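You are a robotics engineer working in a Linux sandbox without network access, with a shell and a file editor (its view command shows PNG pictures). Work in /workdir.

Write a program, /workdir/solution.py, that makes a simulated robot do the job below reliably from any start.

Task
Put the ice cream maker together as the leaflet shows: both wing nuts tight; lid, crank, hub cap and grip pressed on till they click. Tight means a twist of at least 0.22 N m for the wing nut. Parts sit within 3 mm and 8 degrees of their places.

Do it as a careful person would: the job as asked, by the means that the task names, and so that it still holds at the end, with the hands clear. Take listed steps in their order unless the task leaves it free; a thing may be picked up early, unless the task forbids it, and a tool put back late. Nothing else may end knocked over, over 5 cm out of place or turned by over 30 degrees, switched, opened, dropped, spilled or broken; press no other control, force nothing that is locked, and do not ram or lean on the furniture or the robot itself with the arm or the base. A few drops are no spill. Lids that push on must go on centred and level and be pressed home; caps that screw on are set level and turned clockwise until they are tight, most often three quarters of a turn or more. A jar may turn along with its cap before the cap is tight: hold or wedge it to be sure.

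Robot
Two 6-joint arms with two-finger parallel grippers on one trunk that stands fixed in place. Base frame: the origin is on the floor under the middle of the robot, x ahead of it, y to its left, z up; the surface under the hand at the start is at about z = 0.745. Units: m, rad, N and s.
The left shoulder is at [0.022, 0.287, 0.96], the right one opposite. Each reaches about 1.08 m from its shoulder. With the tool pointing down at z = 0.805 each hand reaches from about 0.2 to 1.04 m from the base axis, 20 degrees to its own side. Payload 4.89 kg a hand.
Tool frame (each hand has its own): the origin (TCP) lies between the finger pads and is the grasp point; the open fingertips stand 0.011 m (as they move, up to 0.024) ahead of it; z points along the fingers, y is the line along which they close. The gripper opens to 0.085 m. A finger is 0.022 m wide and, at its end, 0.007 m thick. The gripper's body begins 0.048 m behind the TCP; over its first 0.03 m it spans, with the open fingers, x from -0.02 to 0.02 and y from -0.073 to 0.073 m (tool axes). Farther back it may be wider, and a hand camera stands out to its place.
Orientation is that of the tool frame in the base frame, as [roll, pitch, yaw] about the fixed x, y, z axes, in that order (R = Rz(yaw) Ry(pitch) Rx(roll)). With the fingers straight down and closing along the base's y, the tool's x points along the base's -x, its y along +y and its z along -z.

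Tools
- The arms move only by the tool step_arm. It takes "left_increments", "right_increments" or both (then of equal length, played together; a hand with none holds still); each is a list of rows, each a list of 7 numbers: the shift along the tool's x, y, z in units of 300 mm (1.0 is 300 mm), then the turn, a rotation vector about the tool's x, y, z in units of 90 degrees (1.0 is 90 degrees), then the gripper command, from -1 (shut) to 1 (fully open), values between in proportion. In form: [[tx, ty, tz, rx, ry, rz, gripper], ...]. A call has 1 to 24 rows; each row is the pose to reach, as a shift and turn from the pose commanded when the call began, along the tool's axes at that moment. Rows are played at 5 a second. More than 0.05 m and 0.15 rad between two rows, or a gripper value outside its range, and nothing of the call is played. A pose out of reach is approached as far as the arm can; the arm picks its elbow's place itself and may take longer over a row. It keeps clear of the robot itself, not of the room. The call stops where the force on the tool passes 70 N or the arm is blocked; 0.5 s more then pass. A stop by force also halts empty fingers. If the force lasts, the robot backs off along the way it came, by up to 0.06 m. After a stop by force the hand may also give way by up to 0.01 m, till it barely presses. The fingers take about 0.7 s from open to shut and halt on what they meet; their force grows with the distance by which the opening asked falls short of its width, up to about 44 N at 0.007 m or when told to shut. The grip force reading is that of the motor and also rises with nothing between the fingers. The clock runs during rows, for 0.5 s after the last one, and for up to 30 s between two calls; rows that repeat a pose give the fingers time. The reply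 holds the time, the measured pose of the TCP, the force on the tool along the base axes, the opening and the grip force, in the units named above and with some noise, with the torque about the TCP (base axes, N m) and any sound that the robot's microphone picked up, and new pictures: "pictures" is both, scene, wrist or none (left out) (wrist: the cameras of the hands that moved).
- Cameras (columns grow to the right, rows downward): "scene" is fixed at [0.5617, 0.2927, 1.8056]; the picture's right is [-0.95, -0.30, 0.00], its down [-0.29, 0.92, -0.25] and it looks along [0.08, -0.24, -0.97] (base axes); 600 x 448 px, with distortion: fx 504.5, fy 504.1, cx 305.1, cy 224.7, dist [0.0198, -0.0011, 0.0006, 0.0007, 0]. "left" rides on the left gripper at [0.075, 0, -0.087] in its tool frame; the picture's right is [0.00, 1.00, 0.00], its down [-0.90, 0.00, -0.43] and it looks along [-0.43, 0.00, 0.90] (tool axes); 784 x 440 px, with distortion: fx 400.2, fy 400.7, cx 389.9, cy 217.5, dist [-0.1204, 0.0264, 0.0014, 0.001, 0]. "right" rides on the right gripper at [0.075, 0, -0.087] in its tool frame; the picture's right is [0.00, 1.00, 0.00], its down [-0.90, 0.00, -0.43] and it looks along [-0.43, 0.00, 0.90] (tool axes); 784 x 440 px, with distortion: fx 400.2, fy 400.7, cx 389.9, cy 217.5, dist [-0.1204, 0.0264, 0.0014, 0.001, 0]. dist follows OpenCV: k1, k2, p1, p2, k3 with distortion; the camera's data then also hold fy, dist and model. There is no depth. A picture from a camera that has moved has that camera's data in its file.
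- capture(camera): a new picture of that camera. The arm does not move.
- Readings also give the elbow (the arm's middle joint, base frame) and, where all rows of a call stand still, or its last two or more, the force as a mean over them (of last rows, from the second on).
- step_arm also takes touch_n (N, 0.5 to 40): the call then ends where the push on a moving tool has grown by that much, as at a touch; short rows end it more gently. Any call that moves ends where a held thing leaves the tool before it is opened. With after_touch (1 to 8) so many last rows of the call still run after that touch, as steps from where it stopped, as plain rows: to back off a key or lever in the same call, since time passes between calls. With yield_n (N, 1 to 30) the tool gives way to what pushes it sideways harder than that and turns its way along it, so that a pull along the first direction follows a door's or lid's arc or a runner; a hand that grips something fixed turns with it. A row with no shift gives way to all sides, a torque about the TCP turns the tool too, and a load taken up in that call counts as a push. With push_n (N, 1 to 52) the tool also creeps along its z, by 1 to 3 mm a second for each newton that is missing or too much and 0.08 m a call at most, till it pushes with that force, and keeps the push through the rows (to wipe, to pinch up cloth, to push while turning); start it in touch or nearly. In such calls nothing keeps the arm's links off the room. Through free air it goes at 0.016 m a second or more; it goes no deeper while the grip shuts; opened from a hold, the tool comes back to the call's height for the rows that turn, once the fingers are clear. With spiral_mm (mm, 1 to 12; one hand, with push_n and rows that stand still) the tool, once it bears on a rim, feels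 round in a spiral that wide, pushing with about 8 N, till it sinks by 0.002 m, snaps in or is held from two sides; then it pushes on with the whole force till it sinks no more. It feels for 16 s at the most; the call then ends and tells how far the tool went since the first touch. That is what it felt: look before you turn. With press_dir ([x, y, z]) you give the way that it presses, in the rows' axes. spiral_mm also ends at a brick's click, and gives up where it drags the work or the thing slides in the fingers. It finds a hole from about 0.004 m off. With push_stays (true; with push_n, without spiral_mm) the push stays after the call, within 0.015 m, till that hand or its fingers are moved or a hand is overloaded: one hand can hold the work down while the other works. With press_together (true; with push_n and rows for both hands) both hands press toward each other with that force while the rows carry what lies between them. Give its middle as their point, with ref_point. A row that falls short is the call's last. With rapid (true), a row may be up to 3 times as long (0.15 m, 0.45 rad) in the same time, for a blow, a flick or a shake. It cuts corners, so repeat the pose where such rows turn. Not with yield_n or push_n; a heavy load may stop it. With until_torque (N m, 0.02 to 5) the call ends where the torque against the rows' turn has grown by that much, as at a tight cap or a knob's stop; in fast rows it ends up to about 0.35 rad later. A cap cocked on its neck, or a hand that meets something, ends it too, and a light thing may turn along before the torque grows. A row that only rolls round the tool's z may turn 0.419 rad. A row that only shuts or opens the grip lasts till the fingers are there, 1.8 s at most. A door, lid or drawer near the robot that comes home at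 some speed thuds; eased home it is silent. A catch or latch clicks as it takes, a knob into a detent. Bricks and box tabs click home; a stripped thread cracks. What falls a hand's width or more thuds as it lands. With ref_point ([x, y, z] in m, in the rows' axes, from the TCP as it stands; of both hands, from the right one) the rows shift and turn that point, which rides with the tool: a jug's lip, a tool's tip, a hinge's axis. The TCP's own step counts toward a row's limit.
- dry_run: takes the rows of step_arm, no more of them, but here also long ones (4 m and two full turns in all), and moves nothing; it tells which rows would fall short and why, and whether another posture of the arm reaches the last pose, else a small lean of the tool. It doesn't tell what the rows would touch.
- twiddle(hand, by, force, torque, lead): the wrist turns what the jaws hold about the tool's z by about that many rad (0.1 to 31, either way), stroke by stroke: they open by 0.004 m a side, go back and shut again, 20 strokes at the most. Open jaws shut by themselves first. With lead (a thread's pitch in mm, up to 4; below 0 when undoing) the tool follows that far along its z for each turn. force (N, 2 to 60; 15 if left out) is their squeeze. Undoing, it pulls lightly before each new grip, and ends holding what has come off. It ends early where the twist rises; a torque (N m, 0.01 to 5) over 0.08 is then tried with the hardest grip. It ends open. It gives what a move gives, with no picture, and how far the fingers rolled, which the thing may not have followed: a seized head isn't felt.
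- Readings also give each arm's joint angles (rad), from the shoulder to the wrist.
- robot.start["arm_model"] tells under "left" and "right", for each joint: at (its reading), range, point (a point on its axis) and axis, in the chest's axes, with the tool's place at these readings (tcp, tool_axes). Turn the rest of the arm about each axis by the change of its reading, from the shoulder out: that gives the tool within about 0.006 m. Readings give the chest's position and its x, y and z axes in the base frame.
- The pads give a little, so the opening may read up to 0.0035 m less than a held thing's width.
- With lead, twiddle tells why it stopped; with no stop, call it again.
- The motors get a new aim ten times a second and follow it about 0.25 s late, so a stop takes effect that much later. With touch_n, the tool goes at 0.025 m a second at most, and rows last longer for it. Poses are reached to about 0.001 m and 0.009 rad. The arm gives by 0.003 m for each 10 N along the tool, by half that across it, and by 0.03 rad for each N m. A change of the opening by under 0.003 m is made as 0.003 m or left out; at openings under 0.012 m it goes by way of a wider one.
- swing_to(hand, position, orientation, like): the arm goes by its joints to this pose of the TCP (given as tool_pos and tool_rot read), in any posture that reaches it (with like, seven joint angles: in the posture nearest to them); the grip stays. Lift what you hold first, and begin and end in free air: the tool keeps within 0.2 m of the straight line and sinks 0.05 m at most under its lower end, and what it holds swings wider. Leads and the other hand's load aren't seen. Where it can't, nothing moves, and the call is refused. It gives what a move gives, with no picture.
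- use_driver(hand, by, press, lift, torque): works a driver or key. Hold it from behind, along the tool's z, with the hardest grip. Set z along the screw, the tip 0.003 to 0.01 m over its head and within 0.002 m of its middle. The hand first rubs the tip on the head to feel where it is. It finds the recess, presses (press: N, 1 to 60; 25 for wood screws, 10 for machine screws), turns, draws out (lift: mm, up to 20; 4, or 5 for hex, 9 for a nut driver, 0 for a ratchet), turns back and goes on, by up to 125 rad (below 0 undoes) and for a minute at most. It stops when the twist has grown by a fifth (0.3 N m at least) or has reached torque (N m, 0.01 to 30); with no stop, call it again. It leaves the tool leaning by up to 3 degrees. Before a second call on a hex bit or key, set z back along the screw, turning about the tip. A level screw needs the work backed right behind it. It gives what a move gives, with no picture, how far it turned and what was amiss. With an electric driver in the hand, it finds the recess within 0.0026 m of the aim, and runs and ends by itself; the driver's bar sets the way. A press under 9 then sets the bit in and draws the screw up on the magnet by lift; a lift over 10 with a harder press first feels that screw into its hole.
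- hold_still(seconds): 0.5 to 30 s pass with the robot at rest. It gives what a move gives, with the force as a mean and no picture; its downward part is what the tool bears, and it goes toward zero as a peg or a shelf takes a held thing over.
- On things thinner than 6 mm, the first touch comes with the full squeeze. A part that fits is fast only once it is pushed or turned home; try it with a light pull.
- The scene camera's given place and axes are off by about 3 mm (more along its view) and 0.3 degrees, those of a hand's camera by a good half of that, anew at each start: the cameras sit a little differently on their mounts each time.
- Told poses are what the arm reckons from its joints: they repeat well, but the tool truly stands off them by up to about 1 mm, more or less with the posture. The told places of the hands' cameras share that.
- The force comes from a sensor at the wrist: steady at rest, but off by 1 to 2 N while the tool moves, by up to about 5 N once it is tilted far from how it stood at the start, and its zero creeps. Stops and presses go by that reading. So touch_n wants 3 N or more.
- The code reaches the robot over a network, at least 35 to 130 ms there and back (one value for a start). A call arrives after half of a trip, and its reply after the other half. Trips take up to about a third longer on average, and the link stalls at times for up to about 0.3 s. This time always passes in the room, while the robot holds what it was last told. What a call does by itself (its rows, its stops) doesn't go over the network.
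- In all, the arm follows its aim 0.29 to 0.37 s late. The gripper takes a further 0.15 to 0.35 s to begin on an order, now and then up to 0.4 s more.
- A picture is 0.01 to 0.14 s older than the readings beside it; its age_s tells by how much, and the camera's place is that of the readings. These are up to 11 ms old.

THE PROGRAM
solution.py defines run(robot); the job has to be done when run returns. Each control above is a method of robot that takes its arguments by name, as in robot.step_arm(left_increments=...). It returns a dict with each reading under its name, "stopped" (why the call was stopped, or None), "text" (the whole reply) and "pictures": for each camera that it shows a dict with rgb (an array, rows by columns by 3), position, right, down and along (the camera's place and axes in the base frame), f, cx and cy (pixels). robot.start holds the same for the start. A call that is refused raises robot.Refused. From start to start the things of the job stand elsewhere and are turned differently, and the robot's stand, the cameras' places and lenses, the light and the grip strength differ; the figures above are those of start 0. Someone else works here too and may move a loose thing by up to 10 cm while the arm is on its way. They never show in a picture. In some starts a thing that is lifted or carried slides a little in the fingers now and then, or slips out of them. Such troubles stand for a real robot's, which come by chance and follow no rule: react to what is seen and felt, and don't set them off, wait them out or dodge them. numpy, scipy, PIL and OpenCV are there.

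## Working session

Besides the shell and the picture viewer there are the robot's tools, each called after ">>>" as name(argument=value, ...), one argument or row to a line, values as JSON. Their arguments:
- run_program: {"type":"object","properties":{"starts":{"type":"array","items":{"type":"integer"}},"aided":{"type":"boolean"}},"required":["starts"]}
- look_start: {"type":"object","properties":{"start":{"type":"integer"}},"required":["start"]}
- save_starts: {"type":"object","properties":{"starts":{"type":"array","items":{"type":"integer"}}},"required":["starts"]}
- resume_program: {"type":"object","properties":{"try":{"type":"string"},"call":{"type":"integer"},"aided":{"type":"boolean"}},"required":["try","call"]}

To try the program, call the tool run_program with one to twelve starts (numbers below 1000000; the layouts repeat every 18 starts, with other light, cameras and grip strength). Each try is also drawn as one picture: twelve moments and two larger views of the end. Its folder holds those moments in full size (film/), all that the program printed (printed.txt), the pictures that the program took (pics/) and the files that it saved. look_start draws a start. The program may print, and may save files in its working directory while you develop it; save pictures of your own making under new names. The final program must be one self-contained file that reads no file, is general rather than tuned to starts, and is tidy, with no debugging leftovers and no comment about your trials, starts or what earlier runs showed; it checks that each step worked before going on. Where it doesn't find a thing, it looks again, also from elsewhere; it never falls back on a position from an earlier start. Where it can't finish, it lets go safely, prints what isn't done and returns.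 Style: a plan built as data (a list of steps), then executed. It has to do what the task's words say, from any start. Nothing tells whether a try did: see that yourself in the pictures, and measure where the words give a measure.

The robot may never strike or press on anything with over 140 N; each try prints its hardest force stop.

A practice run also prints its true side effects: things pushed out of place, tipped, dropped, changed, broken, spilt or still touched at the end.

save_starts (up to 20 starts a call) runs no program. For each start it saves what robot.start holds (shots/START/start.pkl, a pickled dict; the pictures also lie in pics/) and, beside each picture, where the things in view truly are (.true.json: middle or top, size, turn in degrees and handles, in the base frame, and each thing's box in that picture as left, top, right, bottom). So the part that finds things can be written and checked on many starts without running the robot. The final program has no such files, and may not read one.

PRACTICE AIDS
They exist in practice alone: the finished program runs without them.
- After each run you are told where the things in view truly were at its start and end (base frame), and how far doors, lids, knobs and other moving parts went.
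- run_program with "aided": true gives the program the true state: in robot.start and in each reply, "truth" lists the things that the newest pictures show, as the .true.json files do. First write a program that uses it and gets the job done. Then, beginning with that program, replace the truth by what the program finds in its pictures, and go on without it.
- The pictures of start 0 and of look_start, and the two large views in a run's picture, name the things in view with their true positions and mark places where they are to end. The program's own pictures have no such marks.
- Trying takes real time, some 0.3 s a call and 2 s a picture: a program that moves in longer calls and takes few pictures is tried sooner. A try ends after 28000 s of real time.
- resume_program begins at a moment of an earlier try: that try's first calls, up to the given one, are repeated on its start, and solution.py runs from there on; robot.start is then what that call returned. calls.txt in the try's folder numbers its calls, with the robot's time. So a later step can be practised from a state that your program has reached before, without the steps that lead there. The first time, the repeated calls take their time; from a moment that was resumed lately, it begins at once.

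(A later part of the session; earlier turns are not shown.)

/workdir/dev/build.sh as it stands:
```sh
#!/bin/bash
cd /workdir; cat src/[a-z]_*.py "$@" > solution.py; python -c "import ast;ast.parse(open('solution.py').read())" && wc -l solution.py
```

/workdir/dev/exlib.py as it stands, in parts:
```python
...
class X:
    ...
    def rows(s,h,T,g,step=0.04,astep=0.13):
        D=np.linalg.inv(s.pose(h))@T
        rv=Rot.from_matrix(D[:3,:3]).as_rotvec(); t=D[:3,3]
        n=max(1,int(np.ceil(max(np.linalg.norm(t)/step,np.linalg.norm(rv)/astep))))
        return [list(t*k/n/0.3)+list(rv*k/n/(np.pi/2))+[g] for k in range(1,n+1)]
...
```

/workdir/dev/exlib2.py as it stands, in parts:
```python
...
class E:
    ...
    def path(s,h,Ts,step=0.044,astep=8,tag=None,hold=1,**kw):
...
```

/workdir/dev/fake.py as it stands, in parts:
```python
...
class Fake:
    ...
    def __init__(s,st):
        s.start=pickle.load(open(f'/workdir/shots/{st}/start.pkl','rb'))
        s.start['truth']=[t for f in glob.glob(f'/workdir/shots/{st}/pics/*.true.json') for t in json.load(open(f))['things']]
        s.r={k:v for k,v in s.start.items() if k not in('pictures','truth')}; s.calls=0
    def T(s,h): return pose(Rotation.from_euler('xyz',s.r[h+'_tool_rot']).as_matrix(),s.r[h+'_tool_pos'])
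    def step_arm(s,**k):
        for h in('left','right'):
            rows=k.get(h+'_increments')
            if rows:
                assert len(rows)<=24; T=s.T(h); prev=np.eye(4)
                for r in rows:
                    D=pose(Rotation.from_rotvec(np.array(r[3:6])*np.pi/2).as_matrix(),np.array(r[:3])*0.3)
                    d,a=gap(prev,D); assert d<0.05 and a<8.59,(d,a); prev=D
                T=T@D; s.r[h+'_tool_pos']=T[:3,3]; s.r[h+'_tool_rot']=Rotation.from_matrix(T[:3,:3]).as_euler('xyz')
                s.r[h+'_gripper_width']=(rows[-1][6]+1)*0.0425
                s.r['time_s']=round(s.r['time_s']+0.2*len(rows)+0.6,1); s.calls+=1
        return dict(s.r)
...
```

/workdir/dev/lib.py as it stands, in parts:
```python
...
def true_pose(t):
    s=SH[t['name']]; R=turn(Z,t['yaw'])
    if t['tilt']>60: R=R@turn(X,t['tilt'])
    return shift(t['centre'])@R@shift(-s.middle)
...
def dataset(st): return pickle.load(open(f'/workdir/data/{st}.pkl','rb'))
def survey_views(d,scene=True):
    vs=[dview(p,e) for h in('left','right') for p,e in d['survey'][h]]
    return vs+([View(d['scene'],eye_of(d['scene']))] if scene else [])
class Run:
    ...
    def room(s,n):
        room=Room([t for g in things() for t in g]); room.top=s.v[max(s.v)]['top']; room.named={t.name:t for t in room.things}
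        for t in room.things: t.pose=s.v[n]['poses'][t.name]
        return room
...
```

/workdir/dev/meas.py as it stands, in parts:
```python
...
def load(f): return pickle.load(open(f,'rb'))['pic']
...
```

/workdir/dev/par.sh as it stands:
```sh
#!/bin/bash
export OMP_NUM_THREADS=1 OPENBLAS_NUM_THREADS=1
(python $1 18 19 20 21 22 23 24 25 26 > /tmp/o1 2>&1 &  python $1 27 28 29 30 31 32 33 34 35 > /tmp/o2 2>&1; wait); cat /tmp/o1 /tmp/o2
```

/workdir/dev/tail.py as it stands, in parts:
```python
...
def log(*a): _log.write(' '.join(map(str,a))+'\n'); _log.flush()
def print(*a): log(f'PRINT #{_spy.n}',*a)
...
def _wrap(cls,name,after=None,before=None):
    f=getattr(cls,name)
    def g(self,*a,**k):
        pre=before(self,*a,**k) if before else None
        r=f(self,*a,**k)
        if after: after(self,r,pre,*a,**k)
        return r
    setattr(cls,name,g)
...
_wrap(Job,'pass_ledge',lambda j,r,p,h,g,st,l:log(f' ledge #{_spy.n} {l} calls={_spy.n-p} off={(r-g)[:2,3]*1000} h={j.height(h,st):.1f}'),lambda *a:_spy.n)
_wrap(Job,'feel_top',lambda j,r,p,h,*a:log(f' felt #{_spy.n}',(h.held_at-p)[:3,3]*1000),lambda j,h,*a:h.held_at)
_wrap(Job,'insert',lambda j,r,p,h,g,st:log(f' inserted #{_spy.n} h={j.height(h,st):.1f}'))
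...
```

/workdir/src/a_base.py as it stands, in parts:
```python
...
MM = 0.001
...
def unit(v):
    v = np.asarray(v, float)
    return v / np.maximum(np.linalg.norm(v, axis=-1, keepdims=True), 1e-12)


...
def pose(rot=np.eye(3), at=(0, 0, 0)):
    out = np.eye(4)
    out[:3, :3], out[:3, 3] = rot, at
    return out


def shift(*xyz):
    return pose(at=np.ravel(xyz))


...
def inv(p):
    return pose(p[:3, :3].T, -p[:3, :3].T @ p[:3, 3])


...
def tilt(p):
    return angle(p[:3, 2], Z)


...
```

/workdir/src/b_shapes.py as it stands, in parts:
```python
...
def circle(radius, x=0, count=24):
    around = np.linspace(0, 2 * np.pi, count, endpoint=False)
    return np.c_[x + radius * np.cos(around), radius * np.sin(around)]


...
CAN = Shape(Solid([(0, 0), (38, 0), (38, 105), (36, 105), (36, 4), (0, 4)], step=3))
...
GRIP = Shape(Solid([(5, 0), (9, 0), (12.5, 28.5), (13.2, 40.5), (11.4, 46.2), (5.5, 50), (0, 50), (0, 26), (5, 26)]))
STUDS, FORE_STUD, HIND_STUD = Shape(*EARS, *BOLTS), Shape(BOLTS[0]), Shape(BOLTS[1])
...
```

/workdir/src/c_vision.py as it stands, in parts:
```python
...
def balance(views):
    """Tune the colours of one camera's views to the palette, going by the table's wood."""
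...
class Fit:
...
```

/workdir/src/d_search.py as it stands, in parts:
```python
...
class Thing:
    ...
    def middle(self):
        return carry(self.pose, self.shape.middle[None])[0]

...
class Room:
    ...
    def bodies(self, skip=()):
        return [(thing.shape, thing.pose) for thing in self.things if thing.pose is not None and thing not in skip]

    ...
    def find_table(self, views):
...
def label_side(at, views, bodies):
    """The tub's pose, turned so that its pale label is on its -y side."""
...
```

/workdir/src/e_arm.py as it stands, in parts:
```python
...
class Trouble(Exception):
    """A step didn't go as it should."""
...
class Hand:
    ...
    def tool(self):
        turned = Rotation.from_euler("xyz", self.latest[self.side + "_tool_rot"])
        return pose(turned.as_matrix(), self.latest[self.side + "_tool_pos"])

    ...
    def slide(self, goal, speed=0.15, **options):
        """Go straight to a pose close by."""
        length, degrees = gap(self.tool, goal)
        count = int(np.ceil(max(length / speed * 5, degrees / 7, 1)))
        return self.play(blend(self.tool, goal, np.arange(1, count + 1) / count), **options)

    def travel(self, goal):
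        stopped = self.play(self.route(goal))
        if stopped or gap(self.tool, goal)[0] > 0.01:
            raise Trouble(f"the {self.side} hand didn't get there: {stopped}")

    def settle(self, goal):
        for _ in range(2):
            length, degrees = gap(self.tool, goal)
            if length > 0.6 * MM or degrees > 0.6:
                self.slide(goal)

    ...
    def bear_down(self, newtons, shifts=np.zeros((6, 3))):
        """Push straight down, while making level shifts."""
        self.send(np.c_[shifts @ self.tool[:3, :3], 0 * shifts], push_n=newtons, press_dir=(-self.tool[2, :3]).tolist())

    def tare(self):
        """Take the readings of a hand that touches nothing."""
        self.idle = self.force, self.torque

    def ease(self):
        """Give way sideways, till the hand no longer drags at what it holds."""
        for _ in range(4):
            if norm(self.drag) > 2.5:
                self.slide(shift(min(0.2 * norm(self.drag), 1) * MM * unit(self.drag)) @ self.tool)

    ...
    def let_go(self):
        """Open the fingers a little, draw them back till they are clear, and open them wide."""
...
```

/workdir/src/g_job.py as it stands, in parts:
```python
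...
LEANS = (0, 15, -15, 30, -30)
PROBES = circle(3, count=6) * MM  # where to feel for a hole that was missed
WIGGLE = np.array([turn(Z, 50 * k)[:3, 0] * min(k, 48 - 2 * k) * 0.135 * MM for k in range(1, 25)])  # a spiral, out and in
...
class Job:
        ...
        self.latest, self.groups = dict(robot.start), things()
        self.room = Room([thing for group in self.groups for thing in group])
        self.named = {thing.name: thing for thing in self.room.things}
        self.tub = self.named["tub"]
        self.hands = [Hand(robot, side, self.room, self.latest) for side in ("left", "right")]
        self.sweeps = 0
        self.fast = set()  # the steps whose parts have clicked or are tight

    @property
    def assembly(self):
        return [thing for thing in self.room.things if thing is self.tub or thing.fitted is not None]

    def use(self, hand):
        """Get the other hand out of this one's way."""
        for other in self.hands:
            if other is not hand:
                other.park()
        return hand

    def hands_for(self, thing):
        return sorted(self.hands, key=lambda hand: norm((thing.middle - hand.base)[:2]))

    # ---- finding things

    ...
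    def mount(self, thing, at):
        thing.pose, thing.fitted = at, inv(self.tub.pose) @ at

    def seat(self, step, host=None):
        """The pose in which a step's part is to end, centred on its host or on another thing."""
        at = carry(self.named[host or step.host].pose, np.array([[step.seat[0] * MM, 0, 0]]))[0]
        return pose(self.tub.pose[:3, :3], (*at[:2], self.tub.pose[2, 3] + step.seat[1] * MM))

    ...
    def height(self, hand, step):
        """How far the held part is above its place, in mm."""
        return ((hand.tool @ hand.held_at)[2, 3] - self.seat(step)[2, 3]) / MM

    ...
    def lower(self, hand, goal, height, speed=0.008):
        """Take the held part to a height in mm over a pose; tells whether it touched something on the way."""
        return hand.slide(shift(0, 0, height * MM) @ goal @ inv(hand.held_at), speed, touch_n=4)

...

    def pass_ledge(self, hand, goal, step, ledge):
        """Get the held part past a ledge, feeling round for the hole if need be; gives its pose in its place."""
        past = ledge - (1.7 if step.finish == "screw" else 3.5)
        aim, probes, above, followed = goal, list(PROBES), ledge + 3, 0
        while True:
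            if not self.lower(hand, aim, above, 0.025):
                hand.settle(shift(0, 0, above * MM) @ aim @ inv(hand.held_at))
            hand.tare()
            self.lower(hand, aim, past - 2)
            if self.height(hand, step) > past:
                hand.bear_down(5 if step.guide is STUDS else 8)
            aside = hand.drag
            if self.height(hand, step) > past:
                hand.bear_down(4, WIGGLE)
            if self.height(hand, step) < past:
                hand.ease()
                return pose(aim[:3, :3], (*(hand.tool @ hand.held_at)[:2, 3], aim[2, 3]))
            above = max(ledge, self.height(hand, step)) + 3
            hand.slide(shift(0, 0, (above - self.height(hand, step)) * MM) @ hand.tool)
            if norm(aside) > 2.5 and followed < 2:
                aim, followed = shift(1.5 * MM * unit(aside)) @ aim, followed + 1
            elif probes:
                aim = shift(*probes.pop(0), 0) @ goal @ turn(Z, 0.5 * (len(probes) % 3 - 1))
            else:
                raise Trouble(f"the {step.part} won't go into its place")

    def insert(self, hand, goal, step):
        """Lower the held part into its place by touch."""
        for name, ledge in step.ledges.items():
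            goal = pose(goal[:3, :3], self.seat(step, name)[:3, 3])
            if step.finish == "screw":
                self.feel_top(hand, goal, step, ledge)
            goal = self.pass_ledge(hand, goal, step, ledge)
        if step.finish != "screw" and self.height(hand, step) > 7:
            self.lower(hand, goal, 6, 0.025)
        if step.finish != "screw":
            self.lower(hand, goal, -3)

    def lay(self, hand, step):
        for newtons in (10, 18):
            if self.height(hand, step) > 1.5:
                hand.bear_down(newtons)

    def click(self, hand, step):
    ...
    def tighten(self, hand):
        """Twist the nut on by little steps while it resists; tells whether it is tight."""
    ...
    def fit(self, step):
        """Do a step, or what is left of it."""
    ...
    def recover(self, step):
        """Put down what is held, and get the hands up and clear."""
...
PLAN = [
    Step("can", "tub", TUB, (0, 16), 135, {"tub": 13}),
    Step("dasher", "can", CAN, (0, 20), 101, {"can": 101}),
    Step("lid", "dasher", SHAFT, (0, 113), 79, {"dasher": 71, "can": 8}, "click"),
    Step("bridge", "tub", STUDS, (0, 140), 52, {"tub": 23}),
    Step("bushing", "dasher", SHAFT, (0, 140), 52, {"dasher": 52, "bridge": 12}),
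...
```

View /workdir/v/a.png

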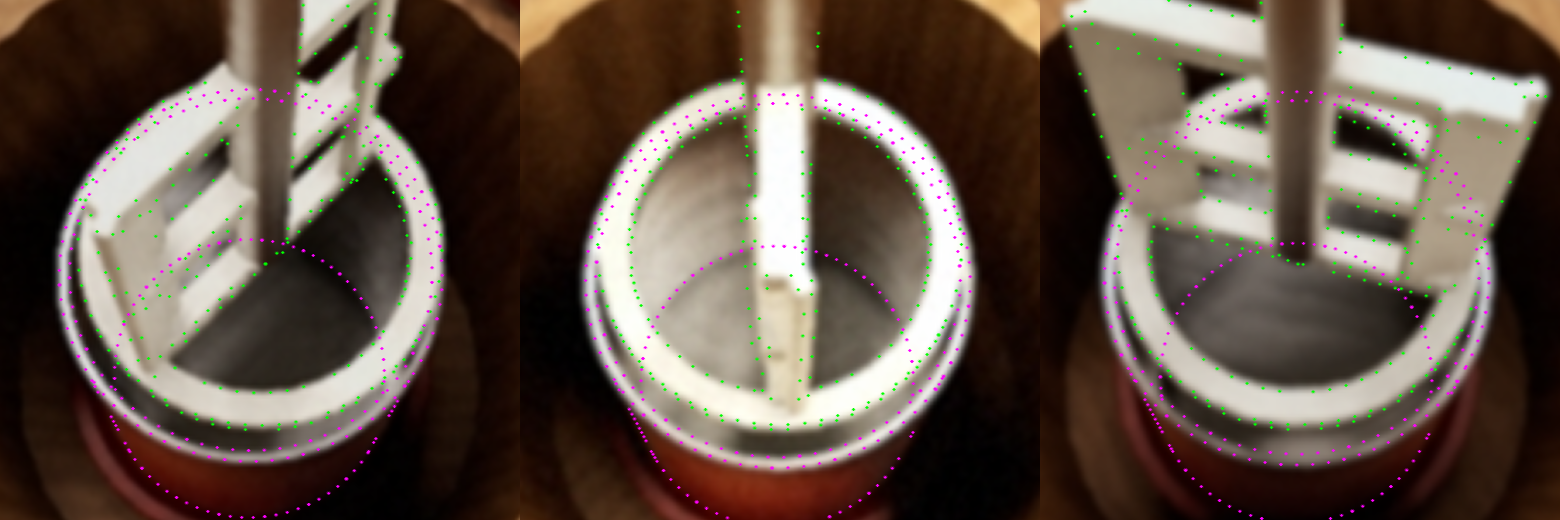

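```bash
cd /workdir; python - <<'EOF'
p='src/g_job.py'; s=open(p).read()
def cut(a,b,new):
    global s
    i=s.index(a); j=s.index(b,i); s=s[:i]+new+s[j:]
cut("    def pass_ledge(self","    def insert(",'''    def catches(self, hand, goal, step, ledge):
        """Lower the held part from just over a ledge, and tell whether it is held up there."""
        past = ledge - (1.7 if step.finish == "screw" else 3.5)
        if self.height(hand, step) < ledge + 2:
            hand.slide(shift(0, 0, (ledge + 3 - self.height(hand, step)) * MM) @ hand.tool)
        if not self.lower(hand, goal, ledge + 3, 0.025):
            hand.settle(shift(0, 0, (ledge + 3) * MM) @ goal @ inv(hand.held_at))
        hand.tare()
        self.lower(hand, goal, past - 2)
        if self.height(hand, step) > past:
            hand.bear_down(5 if step.guide is STUDS else 7)
        if self.height(hand, step) > past and step.guide is not CAN:
            hand.bear_down(4, WIGGLE)
        return self.height(hand, step) > past

    def pass_ledge(self, hand, goal, step, ledge):
        """Get the held part past a ledge, feeling round for the hole if need be; gives its pose in its place."""
        aim = goal
        for probe in PROBES:
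            if not self.catches(hand, aim, step, ledge):
                hand.ease()
                return aim if step.guide is CAN else pose(aim[:3, :3], (*(hand.tool @ hand.held_at)[:2, 3], aim[2, 3]))
            aim = shift(-0.7 * MM * unit(hand.contact)) @ aim if step.guide is CAN else shift(*probe, 0) @ goal
            hand.slide(shift(0, 0, 3 * MM) @ hand.tool)
        raise Trouble(f"the {step.part} won't go into its place")

''')
s=s.replace('''        if self.height(hand, step) < ledge + 2:
            hand.slide(shift(0, 0, (ledge + 3 - self.height(hand, step)) * MM) @ hand.tool)
        if not self.lower(hand, goal, ledge + 3, 0.025):''','''        if not self.lower(hand, goal, ledge + 3, 0.025):''')
s=s.replace("PROBES = circle(3, count=6) * MM","PROBES = np.vstack([circle(1.5, count=4), circle(3.2, count=7)]) * MM")
s=s.replace('''        for newtons in (10, 18):
            if self.height(hand, step) > 1.5:
                hand.bear_down(newtons)
''','''        for newtons in (6, 14, 25, 40):
            if self.height(hand, step) > 1.6:
                hand.bear_down(newtons, WIGGLE / 2)
''')
open(p,'w').write(s)
p='src/e_arm.py'; s=open(p).read()
s=s.replace('''    @property
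    def resistance(self):''','''    @property
    def contact(self):
        """Where the foot of the held part is borne up, as a level step from its middle."""
        force, foot = self.force - self.idle[0], self.tool[:3, :3] @ self.held_at[:3, 3]
        return np.cross(Z, self.torque - self.idle[1] - np.cross(foot, force)) / max(force[2], 1)

    @property
    def resistance(self):''')
open(p,'w').write(s)
p='dev/tail.py'; s=open(p).read()
s=s.replace("_wrap(Job,'feel_top'","""_wrap(Job,'catches',lambda j,r,p,h,g,st,l:(r or st.guide is CAN) and log(f' catch #{_spy.n} {r} h={j.height(h,st):.1f} aim={(g-j.seat(st))[:2,3]*1000} foot={(h.tool@h.held_at-j.seat(st))[:2,3]*1000} contact={h.contact[:2]*1000} F={h.force}'))
_wrap(Job,'feel_top'""",1)
open(p,'w').write(s)
EOF
cat > dev/p1.py <<'EOF'
"""run every step offline from the poses seen earlier, with a stand-in robot"""
from fake import *
NM={'ice cream maker leaflet':'leaflet','ice cream maker tub':'tub','second ice cream maker parts board':'right board','first ice cream maker parts board':'left board','freezer bridge':'bridge','dasher':'dasher','cream can lid':'lid','cream can':'can','freezer crank':'crank','shaft bushing':'bushing','hub cap':'hub cap','crank grip':'grip','wing nut':'first wing nut','wing nut 2':'second wing nut'}
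def setup(st):
    job=Job(Fake(st)); cache=f'/workdir/data/setup{st}.pkl'
    if not os.path.exists(cache):
        d=dataset(st+18); vs=survey_views(d,False); balance(vs[:6]); balance(vs[6:]); job.room.find_table(vs)
        P=pickle.load(open(f'/workdir/data/poses{st+18}.pkl','rb')); P.update(pickle.load(open(f'/workdir/data/close{st}.pkl','rb')))
        for k,v in P.items(): job.named[NM[k]].pose=v
        for k in ('right board','left board'): job.named[k].pose=true_pose(d['truth'][[a for a,b in NM.items() if b==k][0]])
        t=job.tub; t.pose=label_side(t.pose,vs,job.room.bodies())
        pickle.dump((job.room.top,{k:t.pose for k,t in job.named.items()}),open(cache,'wb'))
    job.room.top,P=pickle.load(open(cache,'rb'))
    for k,v in P.items(): job.named[k].pose=v
    return job
def rig(job,out):
    job.locate=lambda thing:None
    job.gauge=lambda *a,**k:None
    job.fit_tub=lambda v,*a:Fit(job.tub.pose,[1],[1],1); job.sight=lambda *a:None; job.feel_top=lambda *a:None
    job.examine=lambda step,v:Fit(job.seat(step),[1],[1],1)
    def take(hand,thing,hold):
        out.append(f"{hand.side[0]}{thing.name.split()[-1][:3]}({tilt(thing.pose):.0f}>{tilt(hold.goal):.0f} L{180-tilt(thing.pose@inv(hold.at)):.0f}>{180-tilt(hold.goal@inv(hold.at)):.0f} o{hold.opening*1000-hold.pinch.width:.0f} c{hold.cost:.0f})" if hold.cost>6.5 or tilt(thing.pose)>25 and thing.shape is not GRIP else '.')
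        job.robot_width(hold.pinch.width*MM); Job.take(job,hand,thing,hold)
    job.take=take
    r=job.hands[0].robot
    def rw(w): r.least=w
    job.robot_width=rw
    def regrip(hand,at):
        r.least=0.043; Job.regrip(job,hand,at); r.strokes+=1
    job.regrip=regrip
    def stroke(hand,**k):
        Job.stroke(job,hand,**k); job.tighten(hand); return r.strokes%3==2 and not setattr(r,'strokes',0)
    job.stroke=stroke
    def set_down(hand,goal,hold=None):
        hand.travel(shift(0,0,0.025)@goal@inv(hand.held_at)); hand.slide(goal@inv(hand.held_at)); hand.let_go()
    job.set_down=set_down
if __name__=='__main__':
  _refine=refine
  def refine(shape,at,*a,**k): return Fit(at,[1],[1],1)
  for st in map(int,sys.argv[1:]):
    job=setup(st); out=[]; t0=time.time(); rig(job,out)
    for step in PLAN:
        thing=job.named[step.part]
        try: job.fit(step)
        except Trouble as e:
            out.append(f'!!{step.part}: {e}'); job.recover(step); job.mount(thing,job.seat(step))
    print(st%18,f"{time.time()-t0:.0f}s t={job.latest['time_s']:.0f}",' '.join(out))
EOF
python - <<'EOF'
p='/workdir/dev/fake.py'; s=open(p).read()
s=s.replace("s.calls=0","s.calls=0; s.least=0; s.strokes=0; s.r['stopped']=None; s.r['heard']='snap'")
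s=s.replace("assert d<0.05 and a<8.59,(d,a)","assert d<0.05 and a<(24 if not np.any(r[:5]) else 8.59),(d,a)")
s=s.replace("=(rows[-1][6]+1)*0.0425","=max(s.least,(rows[-1][6]+1)*0.0425)")
open(p,'w').write(s)
EOF
time dev/par.sh dev/p1.py 2>&1 | cut -c1-420
```

```text
0 4s t=139 . !!can: the can has moved . !!dasher: the dasher has moved . !!lid: the lid has moved !!bridge: the fingers can't get at the bridge . !!bushing: the bushing has moved . !!first wing nut: the first wing nut has moved . !!second wing nut: the second wing nut has moved rcra(92>12 L33>61 o24 c11) !!crank: the crank has moved . !!hub cap: the hub cap has moved rgri(85>0 L45>40 o24 c7) !!grip: the grip has move
1 3s t=173 . !!can: the can has moved . !!dasher: the dasher has moved . !!lid: the lid has moved . !!bridge: the bridge has moved . !!bushing: the bushing has moved . !!first wing nut: the first wing nut has moved . !!second wing nut: the second wing nut has moved . !!crank: the crank has moved . !!hub cap: the hub cap has moved rgri(86>0 L16>70 o24 c8) !!grip: the grip has moved
2 4s t=185 . !!can: the can has moved . !!dasher: the dasher has moved . !!lid: the lid has moved . . !!bushing: the bushing has moved . !!first wing nut: the first wing nut has moved . !!second wing nut: the second wing nut has moved rcra(90>12 L50>41 o24 c14) !!crank: the crank has moved rcap(89>0 L59>30 o16 c10) !!hub cap: the hub cap has moved . !!grip: the grip has moved
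3 3s t=166 . !!can: the can has moved . !!dasher: the dasher has moved . !!lid: the lid has moved . !!bridge: the bridge has moved . !!bushing: the bushing has moved . !!first wing nut: the first wing nut has moved . !!second wing nut: the second wing nut has moved rcra(90>12 L31>61 o24 c10) !!crank: the crank has moved . !!hub cap: the hub cap has moved rgri(87>0 L39>50 o24 c8) !!grip: the grip has moved
4 3s t=161 . !!can: the can has moved . !!dasher: the dasher has moved . !!lid: the lid has moved . !!bridge: the bridge has moved . !!bushing: the bushing has moved . !!first wing nut: the first wing nut has moved !!second wing nut: the fingers can't get at the second wing nut . !!crank: the crank has moved . !!hub cap: the hub cap has moved rgri(87>0 L17>70 o24 c9) !!grip: the grip has moved
5 3s t=181 . !!can: the can has moved . !!dasher: the dasher has moved . !!lid: the lid has moved . !!bridge: the bridge has moved . !!bushing: the bushing has moved . !!first wing nut: the first wing nut has moved . !!second wing nut: the second wing nut has moved . !!crank: the crank has moved . !!hub cap: the hub cap has moved rgri(86>0 L16>70 o24 c7) !!grip: the grip has moved
6 3s t=165 . !!can: the can has moved . !!dasher: the dasher has moved . !!lid: the lid has moved . !!bridge: the bridge has moved . !!bushing: the bushing has moved rnut(129>90 L9>30 o24 c36) !!first wing nut: the first wing nut has moved . !!second wing nut: the second wing nut has moved . !!crank: the crank has moved . !!hub cap: the hub cap has moved rgri(112>0 L52>60 o24 c11) !!grip: the grip has moved
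7 6s t=140 . !!can: the can has moved . !!dasher: the dasher has moved . !!lid: the lid has moved . !!bridge: the bridge has moved rbus(179>179 L1>1 o24 c62) !!bushing: the bushing has moved . !!first wing nut: the first wing nut has moved rnut(37>0 L18>20 o24 c2) !!second wing nut: the second wing nut has moved rcra(90>12 L40>51 o24 c7) !!crank: the crank has moved . !!hub cap: the hub cap has moved . !!grip: the gr
8 3s t=162 . !!can: the can has moved . !!dasher: the dasher has moved . !!lid: the lid has moved . !!bridge: the bridge has moved . !!bushing: the bushing has moved . !!first wing nut: the first wing nut has moved . !!second wing nut: the second wing nut has moved rcra(95>12 L26>70 o24 c8) !!crank: the crank has moved rcap(179>90 L29>60 o24 c36) !!hub cap: the hub cap has moved . !!grip: the grip has moved
9 4s t=128 . !!can: the can has moved ldas(99>99 L31>31 o24 c69) !!dasher: the dasher has moved . !!lid: the lid has moved !!bridge: the fingers can't get at the bridge . !!bushing: the bushing has moved . !!first wing nut: the first wing nut has moved . !!second wing nut: the second wing nut has moved lcra(93>12 L23>70 o24 c16) !!crank: the crank has moved . !!hub cap: the hub cap has moved rgri(86>0 L47>40 o24 c9) 
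10 3s t=173 . !!can: the can has moved . !!dasher: the dasher has moved . !!lid: the lid has moved . !!bridge: the bridge has moved . !!bushing: the bushing has moved . !!first wing nut: the first wing nut has moved . !!second wing nut: the second wing nut has moved . !!crank: the crank has moved . !!hub cap: the hub cap has moved rgri(88>0 L18>70 o24 c8) !!grip: the grip has moved
11 4s t=149 . !!can: the can has moved . !!dasher: the dasher has moved . !!lid: the lid has moved !!bridge: the fingers can't get at the bridge . !!bushing: the bushing has moved . !!first wing nut: the first wing nut has moved . !!second wing nut: the second wing nut has moved lcra(90>12 L50>41 o24 c13) !!crank: the crank has moved . !!hub cap: the hub cap has moved rgri(86>0 L16>70 o24 c7) !!grip: the grip has mov
12 4s t=171 . !!can: the can has moved . !!dasher: the dasher has moved . !!lid: the lid has moved . !!bridge: the bridge has moved . !!bushing: the bushing has moved . !!first wing nut: the first wing nut has moved . !!second wing nut: the second wing nut has moved . !!crank: the crank has moved . !!hub cap: the hub cap has moved . !!grip: the grip has moved
13 3s t=119 . !!can: the can has moved . !!dasher: the dasher has moved . !!lid: the lid has moved !!bridge: the fingers can't get at the bridge . !!bushing: the bushing has moved rnut(43>0 L12>40 o24 c3) !!first wing nut: the first wing nut has moved !!second wing nut: the fingers can't get at the second wing nut . !!crank: the crank has moved . !!hub cap: the hub cap has moved . !!grip: the grip has moved
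14 3s t=152 . !!can: the can has moved . !!dasher: the dasher has moved . !!lid: the lid has moved . !!bridge: the bridge has moved . !!bushing: the bushing has moved . !!first wing nut: the first wing nut has moved rnut(128>90 L18>20 o24 c35) !!second wing nut: the second wing nut has moved rcra(90>12 L40>51 o24 c11) !!crank: the crank has moved . !!hub cap: the hub cap has moved . !!grip: the grip has moved
15 3s t=157 . !!can: the can has moved . !!dasher: the dasher has moved . !!lid: the lid has moved . !!bridge: the bridge has moved . !!bushing: the bushing has moved . !!first wing nut: the first wing nut has moved . !!second wing nut: the second wing nut has moved rcra(91>12 L32>61 o24 c8) !!crank: the crank has moved . !!hub cap: the hub cap has moved rgri(84>0 L46>40 o24 c8) !!grip: the grip has moved
16 3s t=143 . !!can: the can has moved . !!dasher: the dasher has moved . !!lid: the lid has moved . !!bridge: the bridge has moved lbus(61>0 L13>60 o24 c8) !!bushing: the bushing has moved . !!first wing nut: the first wing nut has moved rnut(39>0 L19>20 o24 c3) !!second wing nut: the second wing nut has moved rcra(92>12 L32>61 o24 c14) !!crank: the crank has moved . !!hub cap: the hub cap has moved . !!grip: the gr
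17 3s t=160 . !!can: the can has moved . !!dasher: the dasher has moved . !!lid: the lid has moved . !!bridge: the bridge has moved . !!bushing: the bushing has moved . !!first wing nut: the first wing nut has moved . !!second wing nut: the second wing nut has moved . !!crank: the crank has moved . !!hub cap: the hub cap has moved rgri(86>0 L16>70 o24 c7) !!grip: the grip has moved
real	0m38.330s
user	1m11.461s
sys	0m2.405s
```

```bash
cd /workdir; sed -i 's/Fit(\([a-z._()]*\),\[1\],\[1\],1)/F1(\1)/g; s/^def setup/import types\ndef F1(at): return types.SimpleNamespace(pose=at,share=1,shares=[1],seen=[1])\ndef setup/' dev/p1.py; grep -c F1 dev/p1.py; time dev/par.sh dev/p1.py 2>&1 | sed 's/\. //g' | cut -c1-330
```

```text
4
0 4s t=139 !!can: the can has moved !!dasher: the dasher has moved !!lid: the lid has moved !!bridge: the fingers can't get at the bridge !!bushing: the bushing has moved !!first wing nut: the first wing nut has moved !!second wing nut: the second wing nut has moved rcra(92>12 L33>61 o24 c11) !!crank: the crank has moved !!hub c
1 3s t=173 !!can: the can has moved !!dasher: the dasher has moved !!lid: the lid has moved !!bridge: the bridge has moved !!bushing: the bushing has moved !!first wing nut: the first wing nut has moved !!second wing nut: the second wing nut has moved !!crank: the crank has moved !!hub cap: the hub cap has moved rgri(86>0 L16>70
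2 4s t=185 !!can: the can has moved !!dasher: the dasher has moved !!lid: the lid has moved !!bushing: the bushing has moved !!first wing nut: the first wing nut has moved !!second wing nut: the second wing nut has moved rcra(90>12 L50>41 o24 c14) !!crank: the crank has moved rcap(89>0 L59>30 o16 c10) !!hub cap: the hub cap has 
3 3s t=166 !!can: the can has moved !!dasher: the dasher has moved !!lid: the lid has moved !!bridge: the bridge has moved !!bushing: the bushing has moved !!first wing nut: the first wing nut has moved !!second wing nut: the second wing nut has moved rcra(90>12 L31>61 o24 c10) !!crank: the crank has moved !!hub cap: the hub cap
4 3s t=161 !!can: the can has moved !!dasher: the dasher has moved !!lid: the lid has moved !!bridge: the bridge has moved !!bushing: the bushing has moved !!first wing nut: the first wing nut has moved !!second wing nut: the fingers can't get at the second wing nut !!crank: the crank has moved !!hub cap: the hub cap has moved r
5 3s t=181 !!can: the can has moved !!dasher: the dasher has moved !!lid: the lid has moved !!bridge: the bridge has moved !!bushing: the bushing has moved !!first wing nut: the first wing nut has moved !!second wing nut: the second wing nut has moved !!crank: the crank has moved !!hub cap: the hub cap has moved rgri(86>0 L16>70
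6 4s t=165 !!can: the can has moved !!dasher: the dasher has moved !!lid: the lid has moved !!bridge: the bridge has moved !!bushing: the bushing has moved rnut(129>90 L9>30 o24 c36) !!first wing nut: the first wing nut has moved !!second wing nut: the second wing nut has moved !!crank: the crank has moved !!hub cap: the hub cap
7 6s t=140 !!can: the can has moved !!dasher: the dasher has moved !!lid: the lid has moved !!bridge: the bridge has moved rbus(179>179 L1>1 o24 c62) !!bushing: the bushing has moved !!first wing nut: the first wing nut has moved rnut(37>0 L18>20 o24 c2) !!second wing nut: the second wing nut has moved rcra(90>12 L40>51 o24 c7) 
8 3s t=162 !!can: the can has moved !!dasher: the dasher has moved !!lid: the lid has moved !!bridge: the bridge has moved !!bushing: the bushing has moved !!first wing nut: the first wing nut has moved !!second wing nut: the second wing nut has moved rcra(95>12 L26>70 o24 c8) !!crank: the crank has moved rcap(179>90 L29>60 o24 
9 4s t=128 !!can: the can has moved ldas(99>99 L31>31 o24 c69) !!dasher: the dasher has moved !!lid: the lid has moved !!bridge: the fingers can't get at the bridge !!bushing: the bushing has moved !!first wing nut: the first wing nut has moved !!second wing nut: the second wing nut has moved lcra(93>12 L23>70 o24 c16) !!crank: 
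10 3s t=173 !!can: the can has moved !!dasher: the dasher has moved !!lid: the lid has moved !!bridge: the bridge has moved !!bushing: the bushing has moved !!first wing nut: the first wing nut has moved !!second wing nut: the second wing nut has moved !!crank: the crank has moved !!hub cap: the hub cap has moved rgri(88>0 L18>7
11 4s t=149 !!can: the can has moved !!dasher: the dasher has moved !!lid: the lid has moved !!bridge: the fingers can't get at the bridge !!bushing: the bushing has moved !!first wing nut: the first wing nut has moved !!second wing nut: the second wing nut has moved lcra(90>12 L50>41 o24 c13) !!crank: the crank has moved !!hub 
12 3s t=171 !!can: the can has moved !!dasher: the dasher has moved !!lid: the lid has moved !!bridge: the bridge has moved !!bushing: the bushing has moved !!first wing nut: the first wing nut has moved !!second wing nut: the second wing nut has moved !!crank: the crank has moved !!hub cap: the hub cap has moved !!grip: the gri
13 3s t=119 !!can: the can has moved !!dasher: the dasher has moved !!lid: the lid has moved !!bridge: the fingers can't get at the bridge !!bushing: the bushing has moved rnut(43>0 L12>40 o24 c3) !!first wing nut: the first wing nut has moved !!second wing nut: the fingers can't get at the second wing nut !!crank: the crank has
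14 3s t=152 !!can: the can has moved !!dasher: the dasher has moved !!lid: the lid has moved !!bridge: the bridge has moved !!bushing: the bushing has moved !!first wing nut: the first wing nut has moved rnut(128>90 L18>20 o24 c35) !!second wing nut: the second wing nut has moved rcra(90>12 L40>51 o24 c11) !!crank: the crank has
15 3s t=157 !!can: the can has moved !!dasher: the dasher has moved !!lid: the lid has moved !!bridge: the bridge has moved !!bushing: the bushing has moved !!first wing nut: the first wing nut has moved !!second wing nut: the second wing nut has moved rcra(91>12 L32>61 o24 c8) !!crank: the crank has moved !!hub cap: the hub cap
16 3s t=143 !!can: the can has moved !!dasher: the dasher has moved !!lid: the lid has moved !!bridge: the bridge has moved lbus(61>0 L13>60 o24 c8) !!bushing: the bushing has moved !!first wing nut: the first wing nut has moved rnut(39>0 L19>20 o24 c3) !!second wing nut: the second wing nut has moved rcra(92>12 L32>61 o24 c14) 
17 3s t=160 !!can: the can has moved !!dasher: the dasher has moved !!lid: the lid has moved !!bridge: the bridge has moved !!bushing: the bushing has moved !!first wing nut: the first wing nut has moved !!second wing nut: the second wing nut has moved !!crank: the crank has moved !!hub cap: the hub cap has moved rgri(86>0 L16>7
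real	0m34.228s
user	1m2.331s
sys	0m2.241s
```

```bash
cd /workdir; sed -i 's/^  _refine=refine$/  import lib/; s/^  def refine(shape,at,\*a,\*\*k): return F1(at)$/  lib.refine=lambda shape,at,*a,**k: F1(at)/' dev/p1.py; python dev/p1.py 23 2>&1 | tail -5 | cut -c1-300
```

```text
5 7s t=573 . . . . . . . . . rgri(86>0 L16>70 o24 c7) .
```

```bash
cd /workdir; dev/par.sh dev/p1.py > /tmp/p1.txt 2>&1; sed -E 's/\. //g; s/ ?r?l?gri\([^)]*\)//; s/ o[0-9]+ / /g; s/the fingers can.t get at.*(bridge|nut)/NOGRIP/' /tmp/p1.txt | cut -c1-260; dev/build.sh dev/tail.py
```

```text
0 9s t=558 !!bridge: NOGRIP rcra(92>12 L33>61 c11) !!crank: the crank won't stand .
1 7s t=553 .
2 10s t=643 rcra(90>12 L50>41 c14) rcap(89>0 L59>30 c10) .
3 8s t=582 rcra(90>12 L31>61 c10) .
4 7s t=480 !!second wing nut: NOGRIP .
5 7s t=573 .
6 9s t=551 rnut(129>90 L9>30 c36) rnut(90>90 L10>10 c63) rnut(90>90 L10>10 c63) rnut(90>90 L10>10 c63) rnut(90>90 L10>10 c63) !!first wing nut: the first wing nut won't stand .
7 14s t=650 rbus(179>179 L1>1 c62) lbus(179>90 L49>40 c35) lbus(90>0 L40>50 c5) rnut(37>0 L18>20 c2) rcra(90>12 L40>51 c7) .
8 9s t=629 rcra(95>12 L26>70 c8) rcap(179>90 L29>60 c36) rcap(90>0 L50>40 c6) .
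9 14s t=624 ldas(99>99 L31>31 c69) ldas(99>0 L43>70 c13) !!bridge: NOGRIP won't stand lcra(93>12 L23>70 c16) !!crank: the crank won't stand !!hub cap: the hub cap won't stand .
10 7s t=551 .
11 9s t=532 !!bridge: NOGRIP won't stand lcra(90>12 L50>41 c13) .
12 8s t=556 .
13 7s t=424 !!bridge: NOGRIP .
14 9s t=612 rnut(128>90 L18>20 c35) rnut(90>0 L30>60 c5) rcra(90>12 L40>51 c11) .
15 8s t=599 rcra(91>12 L32>61 c8) .
16 10s t=670 lbus(61>0 L13>60 c8) rnut(39>0 L19>20 c3) rcra(92>12 L32>61 c14) .
17 8s t=573 .
1995 solution.py
```

>>> run_program(
  starts=[59,66,55,71,56],
  aided=true,
)

```text
start 59: the program ran to its end; ended at 1190 s after 614 calls; force stops 0; side effects: none; picture: runs/020_start59/film.png
truly, at the start (base frame, m): ice cream maker tub middle [0.697, 0.095, 0.826], turned 170.0 degrees; cream can middle [0.784, 0.5, 0.807], turned -4.0 degrees; dasher middle [0.789, 0.321, 0.841], turned 44.0 degrees; freezer bridge middle [0.82, -0.19, 0.769], turned -90.0 degrees; shaft bushing middle [0.664, 0.354, 0.765], turned -113.0 degrees; cream can lid middle [0.628, 0.529, 0.767], turned 21.0 degrees; wing nut middle [0.701, -0.138, 0.765], turned 170.0 degrees; wing nut middle [0.776, -0.061, 0.765], turned -85.0 degrees; freezer crank middle [0.64, -0.138, 0.777], turned -90.0 degrees; hub cap middle [0.59, -0.284, 0.764], turned -2.0 degrees; crank grip middle [0.77, -0.383, 0.758], turned 136.0 degrees; second ice cream maker parts board middle [0.72, -0.19, 0.759], turned -90.0 degrees; first ice cream maker parts board middle [0.696, 0.411, 0.756], turned -90.0 degrees
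truly, at the end (base frame, m): ice cream maker tub middle [0.697, 0.096, 0.826], turned 171.0 degrees; cream can middle [0.698, 0.096, 0.813], turned -30.0 degrees; dasher middle [0.697, 0.097, 0.851], turned -9.0 degrees; freezer bridge middle [0.696, 0.097, 0.891], turned 171.0 degrees; shaft bushing middle [0.697, 0.097, 0.895], turned -141.0 degrees; cream can lid middle [0.698, 0.096, 0.87], turned -35.0 degrees; wing nut middle [0.789, 0.081, 0.907], turned 159.0 degrees; wing nut middle [0.604, 0.111, 0.907], turned -160.0 degrees; freezer crank middle [0.668, 0.108, 0.93], turned 159.0 degrees; hub cap middle [0.59, -0.284, 0.764], turned -2.0 degrees; crank grip middle [0.77, -0.383, 0.758], turned 136.0 degrees; first ice cream maker parts board middle [0.696, 0.411, 0.756], turned -90.0 degrees

start 66: the program ran to its end; ended at 1128 s after 559 calls; force stops 0; side effects: none; picture: runs/020_start66/film.png
truly, at the start (base frame, m): ice cream maker tub middle [0.663, 0.098, 0.826], turned 113.0 degrees; cream can middle [0.74, 0.46, 0.807], turned -90.0 degrees; dasher middle [0.764, 0.298, 0.841], turned -139.0 degrees; freezer bridge middle [0.77, -0.19, 0.769], turned -90.0 degrees; shaft bushing middle [0.819, 0.46, 0.755], turned -69.0 degrees; cream can lid middle [0.623, 0.418, 0.767], turned 83.0 degrees; wing nut middle [0.662, -0.075, 0.765], turned -158.0 degrees; wing nut middle [0.645, -0.145, 0.765], turned 154.0 degrees; freezer crank middle [0.59, -0.138, 0.777], turned -90.0 degrees; hub cap middle [0.825, -0.234, 0.754], turned -64.0 degrees; crank grip middle [0.559, -0.253, 0.768], turned 37.0 degrees; second ice cream maker parts board middle [0.67, -0.19, 0.759], turned -90.0 degrees; first ice cream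 maker parts board middle [0.67, 0.39, 0.756], turned -90.0 degrees
truly, at the end (base frame, m): ice cream maker tub middle [0.662, 0.097, 0.826], turned 112.0 degrees; cream can middle [0.663, 0.097, 0.813], turned -124.0 degrees; dasher middle [0.663, 0.098, 0.851], turned 112.0 degrees; freezer bridge middle [0.662, 0.098, 0.891], turned -68.0 degrees; shaft bushing middle [0.662, 0.098, 0.895], turned -106.0 degrees; cream can lid middle [0.663, 0.097, 0.87], turned 44.0 degrees; wing nut middle [0.628, 0.185, 0.907], turned -160.0 degrees; wing nut middle [0.697, 0.01, 0.907], turned -171.0 degrees; freezer crank middle [0.651, 0.128, 0.93], turned 112.0 degrees; hub cap middle [0.825, -0.234, 0.754], turned -64.0 degrees; crank grip middle [0.555, -0.249, 0.768], turned 118.0 degrees; first ice cream maker parts board middle [0.67, 0.39, 0.756], turned -90.0 degrees

start 55: the program ran to its end; ended at 1325 s after 684 calls; force stops 0; side effects: none; picture: runs/020_start55/film.png
truly, at the start (base frame, m): ice cream maker tub middle [0.72, 0.147, 0.826], turned -30.0 degrees; cream can middle [0.817, 0.509, 0.807], turned 69.0 degrees; dasher middle [0.886, 0.375, 0.841], turned -152.0 degrees; freezer bridge middle [0.87, -0.14, 0.769], turned -90.0 degrees; shaft bushing middle [0.711, 0.371, 0.765], turned -30.0 degrees; cream can lid middle [0.629, 0.569, 0.765], turned 26.0 degrees; wing nut middle [0.751, -0.019, 0.765], turned 168.0 degrees; wing nut middle [0.748, -0.112, 0.765], turned -177.0 degrees; freezer crank middle [0.69, -0.088, 0.777], turned -90.0 degrees; hub cap middle [0.726, -0.166, 0.764], turned 85.0 degrees; crank grip middle [0.736, -0.325, 0.758], turned -133.0 degrees; second ice cream maker parts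 board middle [0.77, -0.14, 0.759], turned -90.0 degrees; first ice cream maker parts board middle [0.767, 0.459, 0.756], turned -95.0 degrees
truly, at the end (base frame, m): ice cream maker tub middle [0.719, 0.148, 0.826], turned -32.0 degrees; cream can middle [0.719, 0.147, 0.813], turned 38.0 degrees; freezer bridge middle [0.718, 0.147, 0.891], turned 148.0 degrees; shaft bushing middle [0.719, 0.147, 0.895], turned -59.0 degrees; cream can lid middle [0.719, 0.147, 0.87], turned -29.0 degrees; wing nut middle [0.799, 0.099, 0.907], turned 150.0 degrees; wing nut middle [0.639, 0.197, 0.907], turned -153.0 degrees; freezer crank middle [0.746, 0.131, 0.929], turned -31.0 degrees; hub cap middle [0.718, 0.147, 0.937], turned 100.0 degrees; crank grip middle [0.775, 0.113, 0.953], turned 151.0 degrees; first ice cream maker parts board middle [0.767, 0.459, 0.756], turned -95.0 degrees

start 71: the program ran to its end; ended at 1593 s after 812 calls; force stops 0; side effects: none; picture: runs/020_start71/film.png
truly, at the start (base frame, m): ice cream maker tub middle [0.767, 0.015, 0.826], turned -88.0 degrees; cream can middle [0.907, 0.334, 0.807], turned 98.0 degrees; dasher middle [0.778, 0.196, 0.841], turned -30.0 degrees; freezer bridge middle [0.851, -0.291, 0.769], turned -90.0 degrees; shaft bushing middle [0.67, 0.204, 0.765], turned 176.0 degrees; cream can lid middle [0.669, 0.359, 0.767], turned 50.0 degrees; wing nut middle [0.784, -0.143, 0.757], turned 121.0 degrees; wing nut middle [0.62, -0.216, 0.765], turned 53.0 degrees; freezer crank middle [0.671, -0.239, 0.777], turned -90.0 degrees; hub cap middle [0.934, -0.34, 0.754], turned 129.0 degrees; crank grip middle [0.755, -0.376, 0.768], turned 93.0 degrees; first ice cream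 maker parts board middle [0.778, 0.298, 0.756], turned -95.0 degrees; second ice cream maker parts board middle [0.751, -0.291, 0.759], turned -90.0 degrees
truly, at the end (base frame, m): ice cream maker tub middle [0.767, 0.013, 0.826], turned -90.0 degrees; cream can middle [0.768, 0.012, 0.813], turned 69.0 degrees; dasher middle [0.768, 0.012, 0.851], turned -89.0 degrees; freezer bridge middle [0.767, 0.012, 0.891], turned 90.0 degrees; shaft bushing middle [0.767, 0.011, 0.898], turned 161.0 degrees; cream can lid middle [0.768, 0.012, 0.87], turned 35.0 degrees; wing nut middle [0.875, -0.076, 0.755], turned 90.0 degrees; wing nut middle [0.768, -0.081, 0.907], turned 1.0 degrees; freezer crank middle [0.671, -0.24, 0.776], turned -90.0 degrees; hub cap middle [0.934, -0.34, 0.754], turned 129.0 degrees; crank grip middle [0.755, -0.376, 0.768], turned 93.0 degrees

start 56: the program ran to its end; ended at 1165 s after 638 calls; force stops 0; side effects: none; picture: runs/020_start56/film.png
truly, at the start (base frame, m): ice cream maker tub middle [0.767, 0.004, 0.826], turned -111.0 degrees; cream can middle [0.755, 0.349, 0.807], turned 38.0 degrees; dasher middle [0.815, 0.226, 0.841], turned 68.0 degrees; freezer bridge middle [0.845, -0.292, 0.769], turned -92.0 degrees; shaft bushing middle [0.694, 0.202, 0.765], turned -80.0 degrees; cream can lid middle [0.626, 0.359, 0.766], turned -47.0 degrees; wing nut middle [0.73, -0.164, 0.765], turned 167.0 degrees; wing nut middle [0.681, -0.185, 0.765], turned -104.0 degrees; freezer crank middle [0.594, -0.227, 0.762], turned -40.0 degrees; hub cap middle [0.691, -0.435, 0.758], turned -55.0 degrees; crank grip middle [0.662, -0.312, 0.768], turned 79.0 degrees; second ice cream maker parts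 board middle [0.745, -0.289, 0.759], turned -92.0 degrees; first ice cream maker parts board middle [0.77, 0.29, 0.756], turned -90.0 degrees
truly, at the end (base frame, m): ice cream maker tub middle [0.767, 0.004, 0.826], turned -111.0 degrees; cream can middle [0.768, 0.004, 0.813], turned 18.0 degrees; dasher middle [0.768, 0.003, 0.851], turned 69.0 degrees; freezer bridge middle [0.768, 0.003, 0.891], turned -111.0 degrees; shaft bushing middle [0.769, 0.003, 0.895], turned -94.0 degrees; cream can lid middle [0.768, 0.004, 0.87], turned -89.0 degrees; wing nut middle [0.875, -0.074, 0.755], turned 90.0 degrees; wing nut middle [0.681, -0.185, 0.765], turned -104.0 degrees; freezer crank middle [0.594, -0.227, 0.762], turned -40.0 degrees; hub cap middle [0.691, -0.435, 0.758], turned -55.0 degrees; crank grip middle [0.662, -0.312, 0.768], turned 79.0 degrees
```

```bash
cd /workdir; for s in 59 66 55 71 56; do echo == $s; grep -E "PRINT|STEP|END|tighten|finished|Error" runs/020_start$s/log.txt | sed -E 's/\s+/ /g; s/ t=[0-9.]+//; s/wing nut/nut/g; s/sounds=//' | cut -c1-100 | tr '\n' '|' | sed 's/.*STEP first nut #\([0-9]*\)|\(.*\)/&/' | cut -c1-1700; echo; done
```

```text
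== 59
STEP can #0| finished #54 h=1.0 |STEP dasher #60| finished #92 h=1.2 |STEP lid #99|PRINT #119 lid: the lid slipped out of the fingers|STEP lid #122| finished #181 h=-2.3 snap|STEP bridge #188| finished #219 h=-1.0 |STEP bushing #226| finished #259 h=-0.2 |STEP first nut #266| tighten #381 [0.16, 0.2, 0.22, 0.23, 0.26, 0.38] True| finished #381 h=-0.6 |STEP second nut #388| tighten #490 [0.22, 0.32, 0.35] True| finished #490 h=0.2 |STEP crank #497|PRINT #532 crank: the crank didn't click|STEP crank #537|PRINT #560 crank: the crank didn't click|STEP crank #565|PRINT #576 crank: the crank slipped out of the fingers|STEP crank #579|PRINT #608 crank: the crank didn't click|PRINT #614 Not done: crank, hub cap, grip|END t 1190.4 real 1721|

== 66
STEP can #0| finished #56 h=-0.2 |STEP dasher #62| finished #91 h=-0.9 |STEP lid #98| finished #129 h=-0.3 snap|STEP bridge #136| finished #168 h=-0.6 |STEP bushing #175| finished #204 h=0.3 |STEP first nut #211| tighten #321 [0.17, 0.24, 0.32, 0.29, 0.42] True| finished #321 h=-0.7 |STEP second nut #328| tighten #431 [0.13, 0.19, 0.24, 0.38] True| finished #431 h=0.5 |STEP crank #438|PRINT #471 crank: the crank didn't click|STEP crank #476|PRINT #499 crank: the crank didn't click|STEP crank #504|PRINT #526 crank: the crank didn't click|STEP crank #531|PRINT #553 crank: the crank didn't click|PRINT #559 Not done: crank, hub cap, grip|END t 1128.0 real 1656|

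== 55
STEP can #0| finished #53 h=0.7 |STEP dasher #59| finished #87 h=0.4 |STEP lid #94| finished #126 h=-2.1 snap|STEP bridge #133| finished #166 h=1.0 |STEP bushing #173|PRINT #193 bushing: the bushing slipped out of the fingers|STEP bushing #196|PRINT #241 bushing: the bushing slipped out of the fingers|STEP bushing #244| finished #299 h=-0.8 |STEP first nut #306| tighten #418 [0.13, 0.12, 0.21, 0.29, 0.36] True| finished #418 h=0.2 |STEP second nut #425| tighten #542 [0.08, 0.14, 0.21, 0.31, 0.34, 0.41] True| finished #542 h=-0.2 |STEP crank #549| finished #581 h=-1.7 snap|STEP hub cap #588| finished #617 h=-1.6 snap|STEP grip #624| finished #676 h=-1.1 snap|PRINT #684 The ice cream maker is put together.|END t 1325.3 real 1867|

== 71
STEP can #0| finished #56 h=1.5 |STEP dasher #62| finished #183 h=0.6 |STEP lid #190| finished #223 h=-1.1 snap|STEP bridge #230| finished #259 h=0.1 |STEP bushing #266| finished #304 h=-0.4 |STEP first nut #311| tighten #423 [0.13, 0.18, 0.24, 0.31, 0.44] True| finished #423 h=-0.1 |STEP second nut #430|PRINT #534 second nut: the second nut won't stand|STEP second nut #536|PRINT #567 second nut: the second nut has moved|STEP second nut #570|PRINT #702 second nut: the second nut won't stand|STEP second nut #704|PRINT #809 second nut: the second nut won't stand|PRINT #812 Not done: second nut, crank, hub cap, grip|END t 1592.5 real 1969|

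== 56
STEP can #0| finished #56 h=0.3 |STEP dasher #62| finished #88 h=-1.1 |STEP lid #95| finished #125 h=0.2 snap|STEP bridge #132| finished #162 h=-0.3 |STEP bushing #169| finished #201 h=-1.1 |STEP first nut #208|PRINT #314 first nut: the first nut won't stand|STEP first nut #316|PRINT #421 first nut: the first nut won't stand|STEP first nut #423|PRINT #528 first nut: the first nut won't stand|STEP first nut #530|PRINT #635 first nut: the first nut won't stand|PRINT #638 Not done: first nut, second nut, crank, hub cap, grip|END t 1165.4 real 1417|
```

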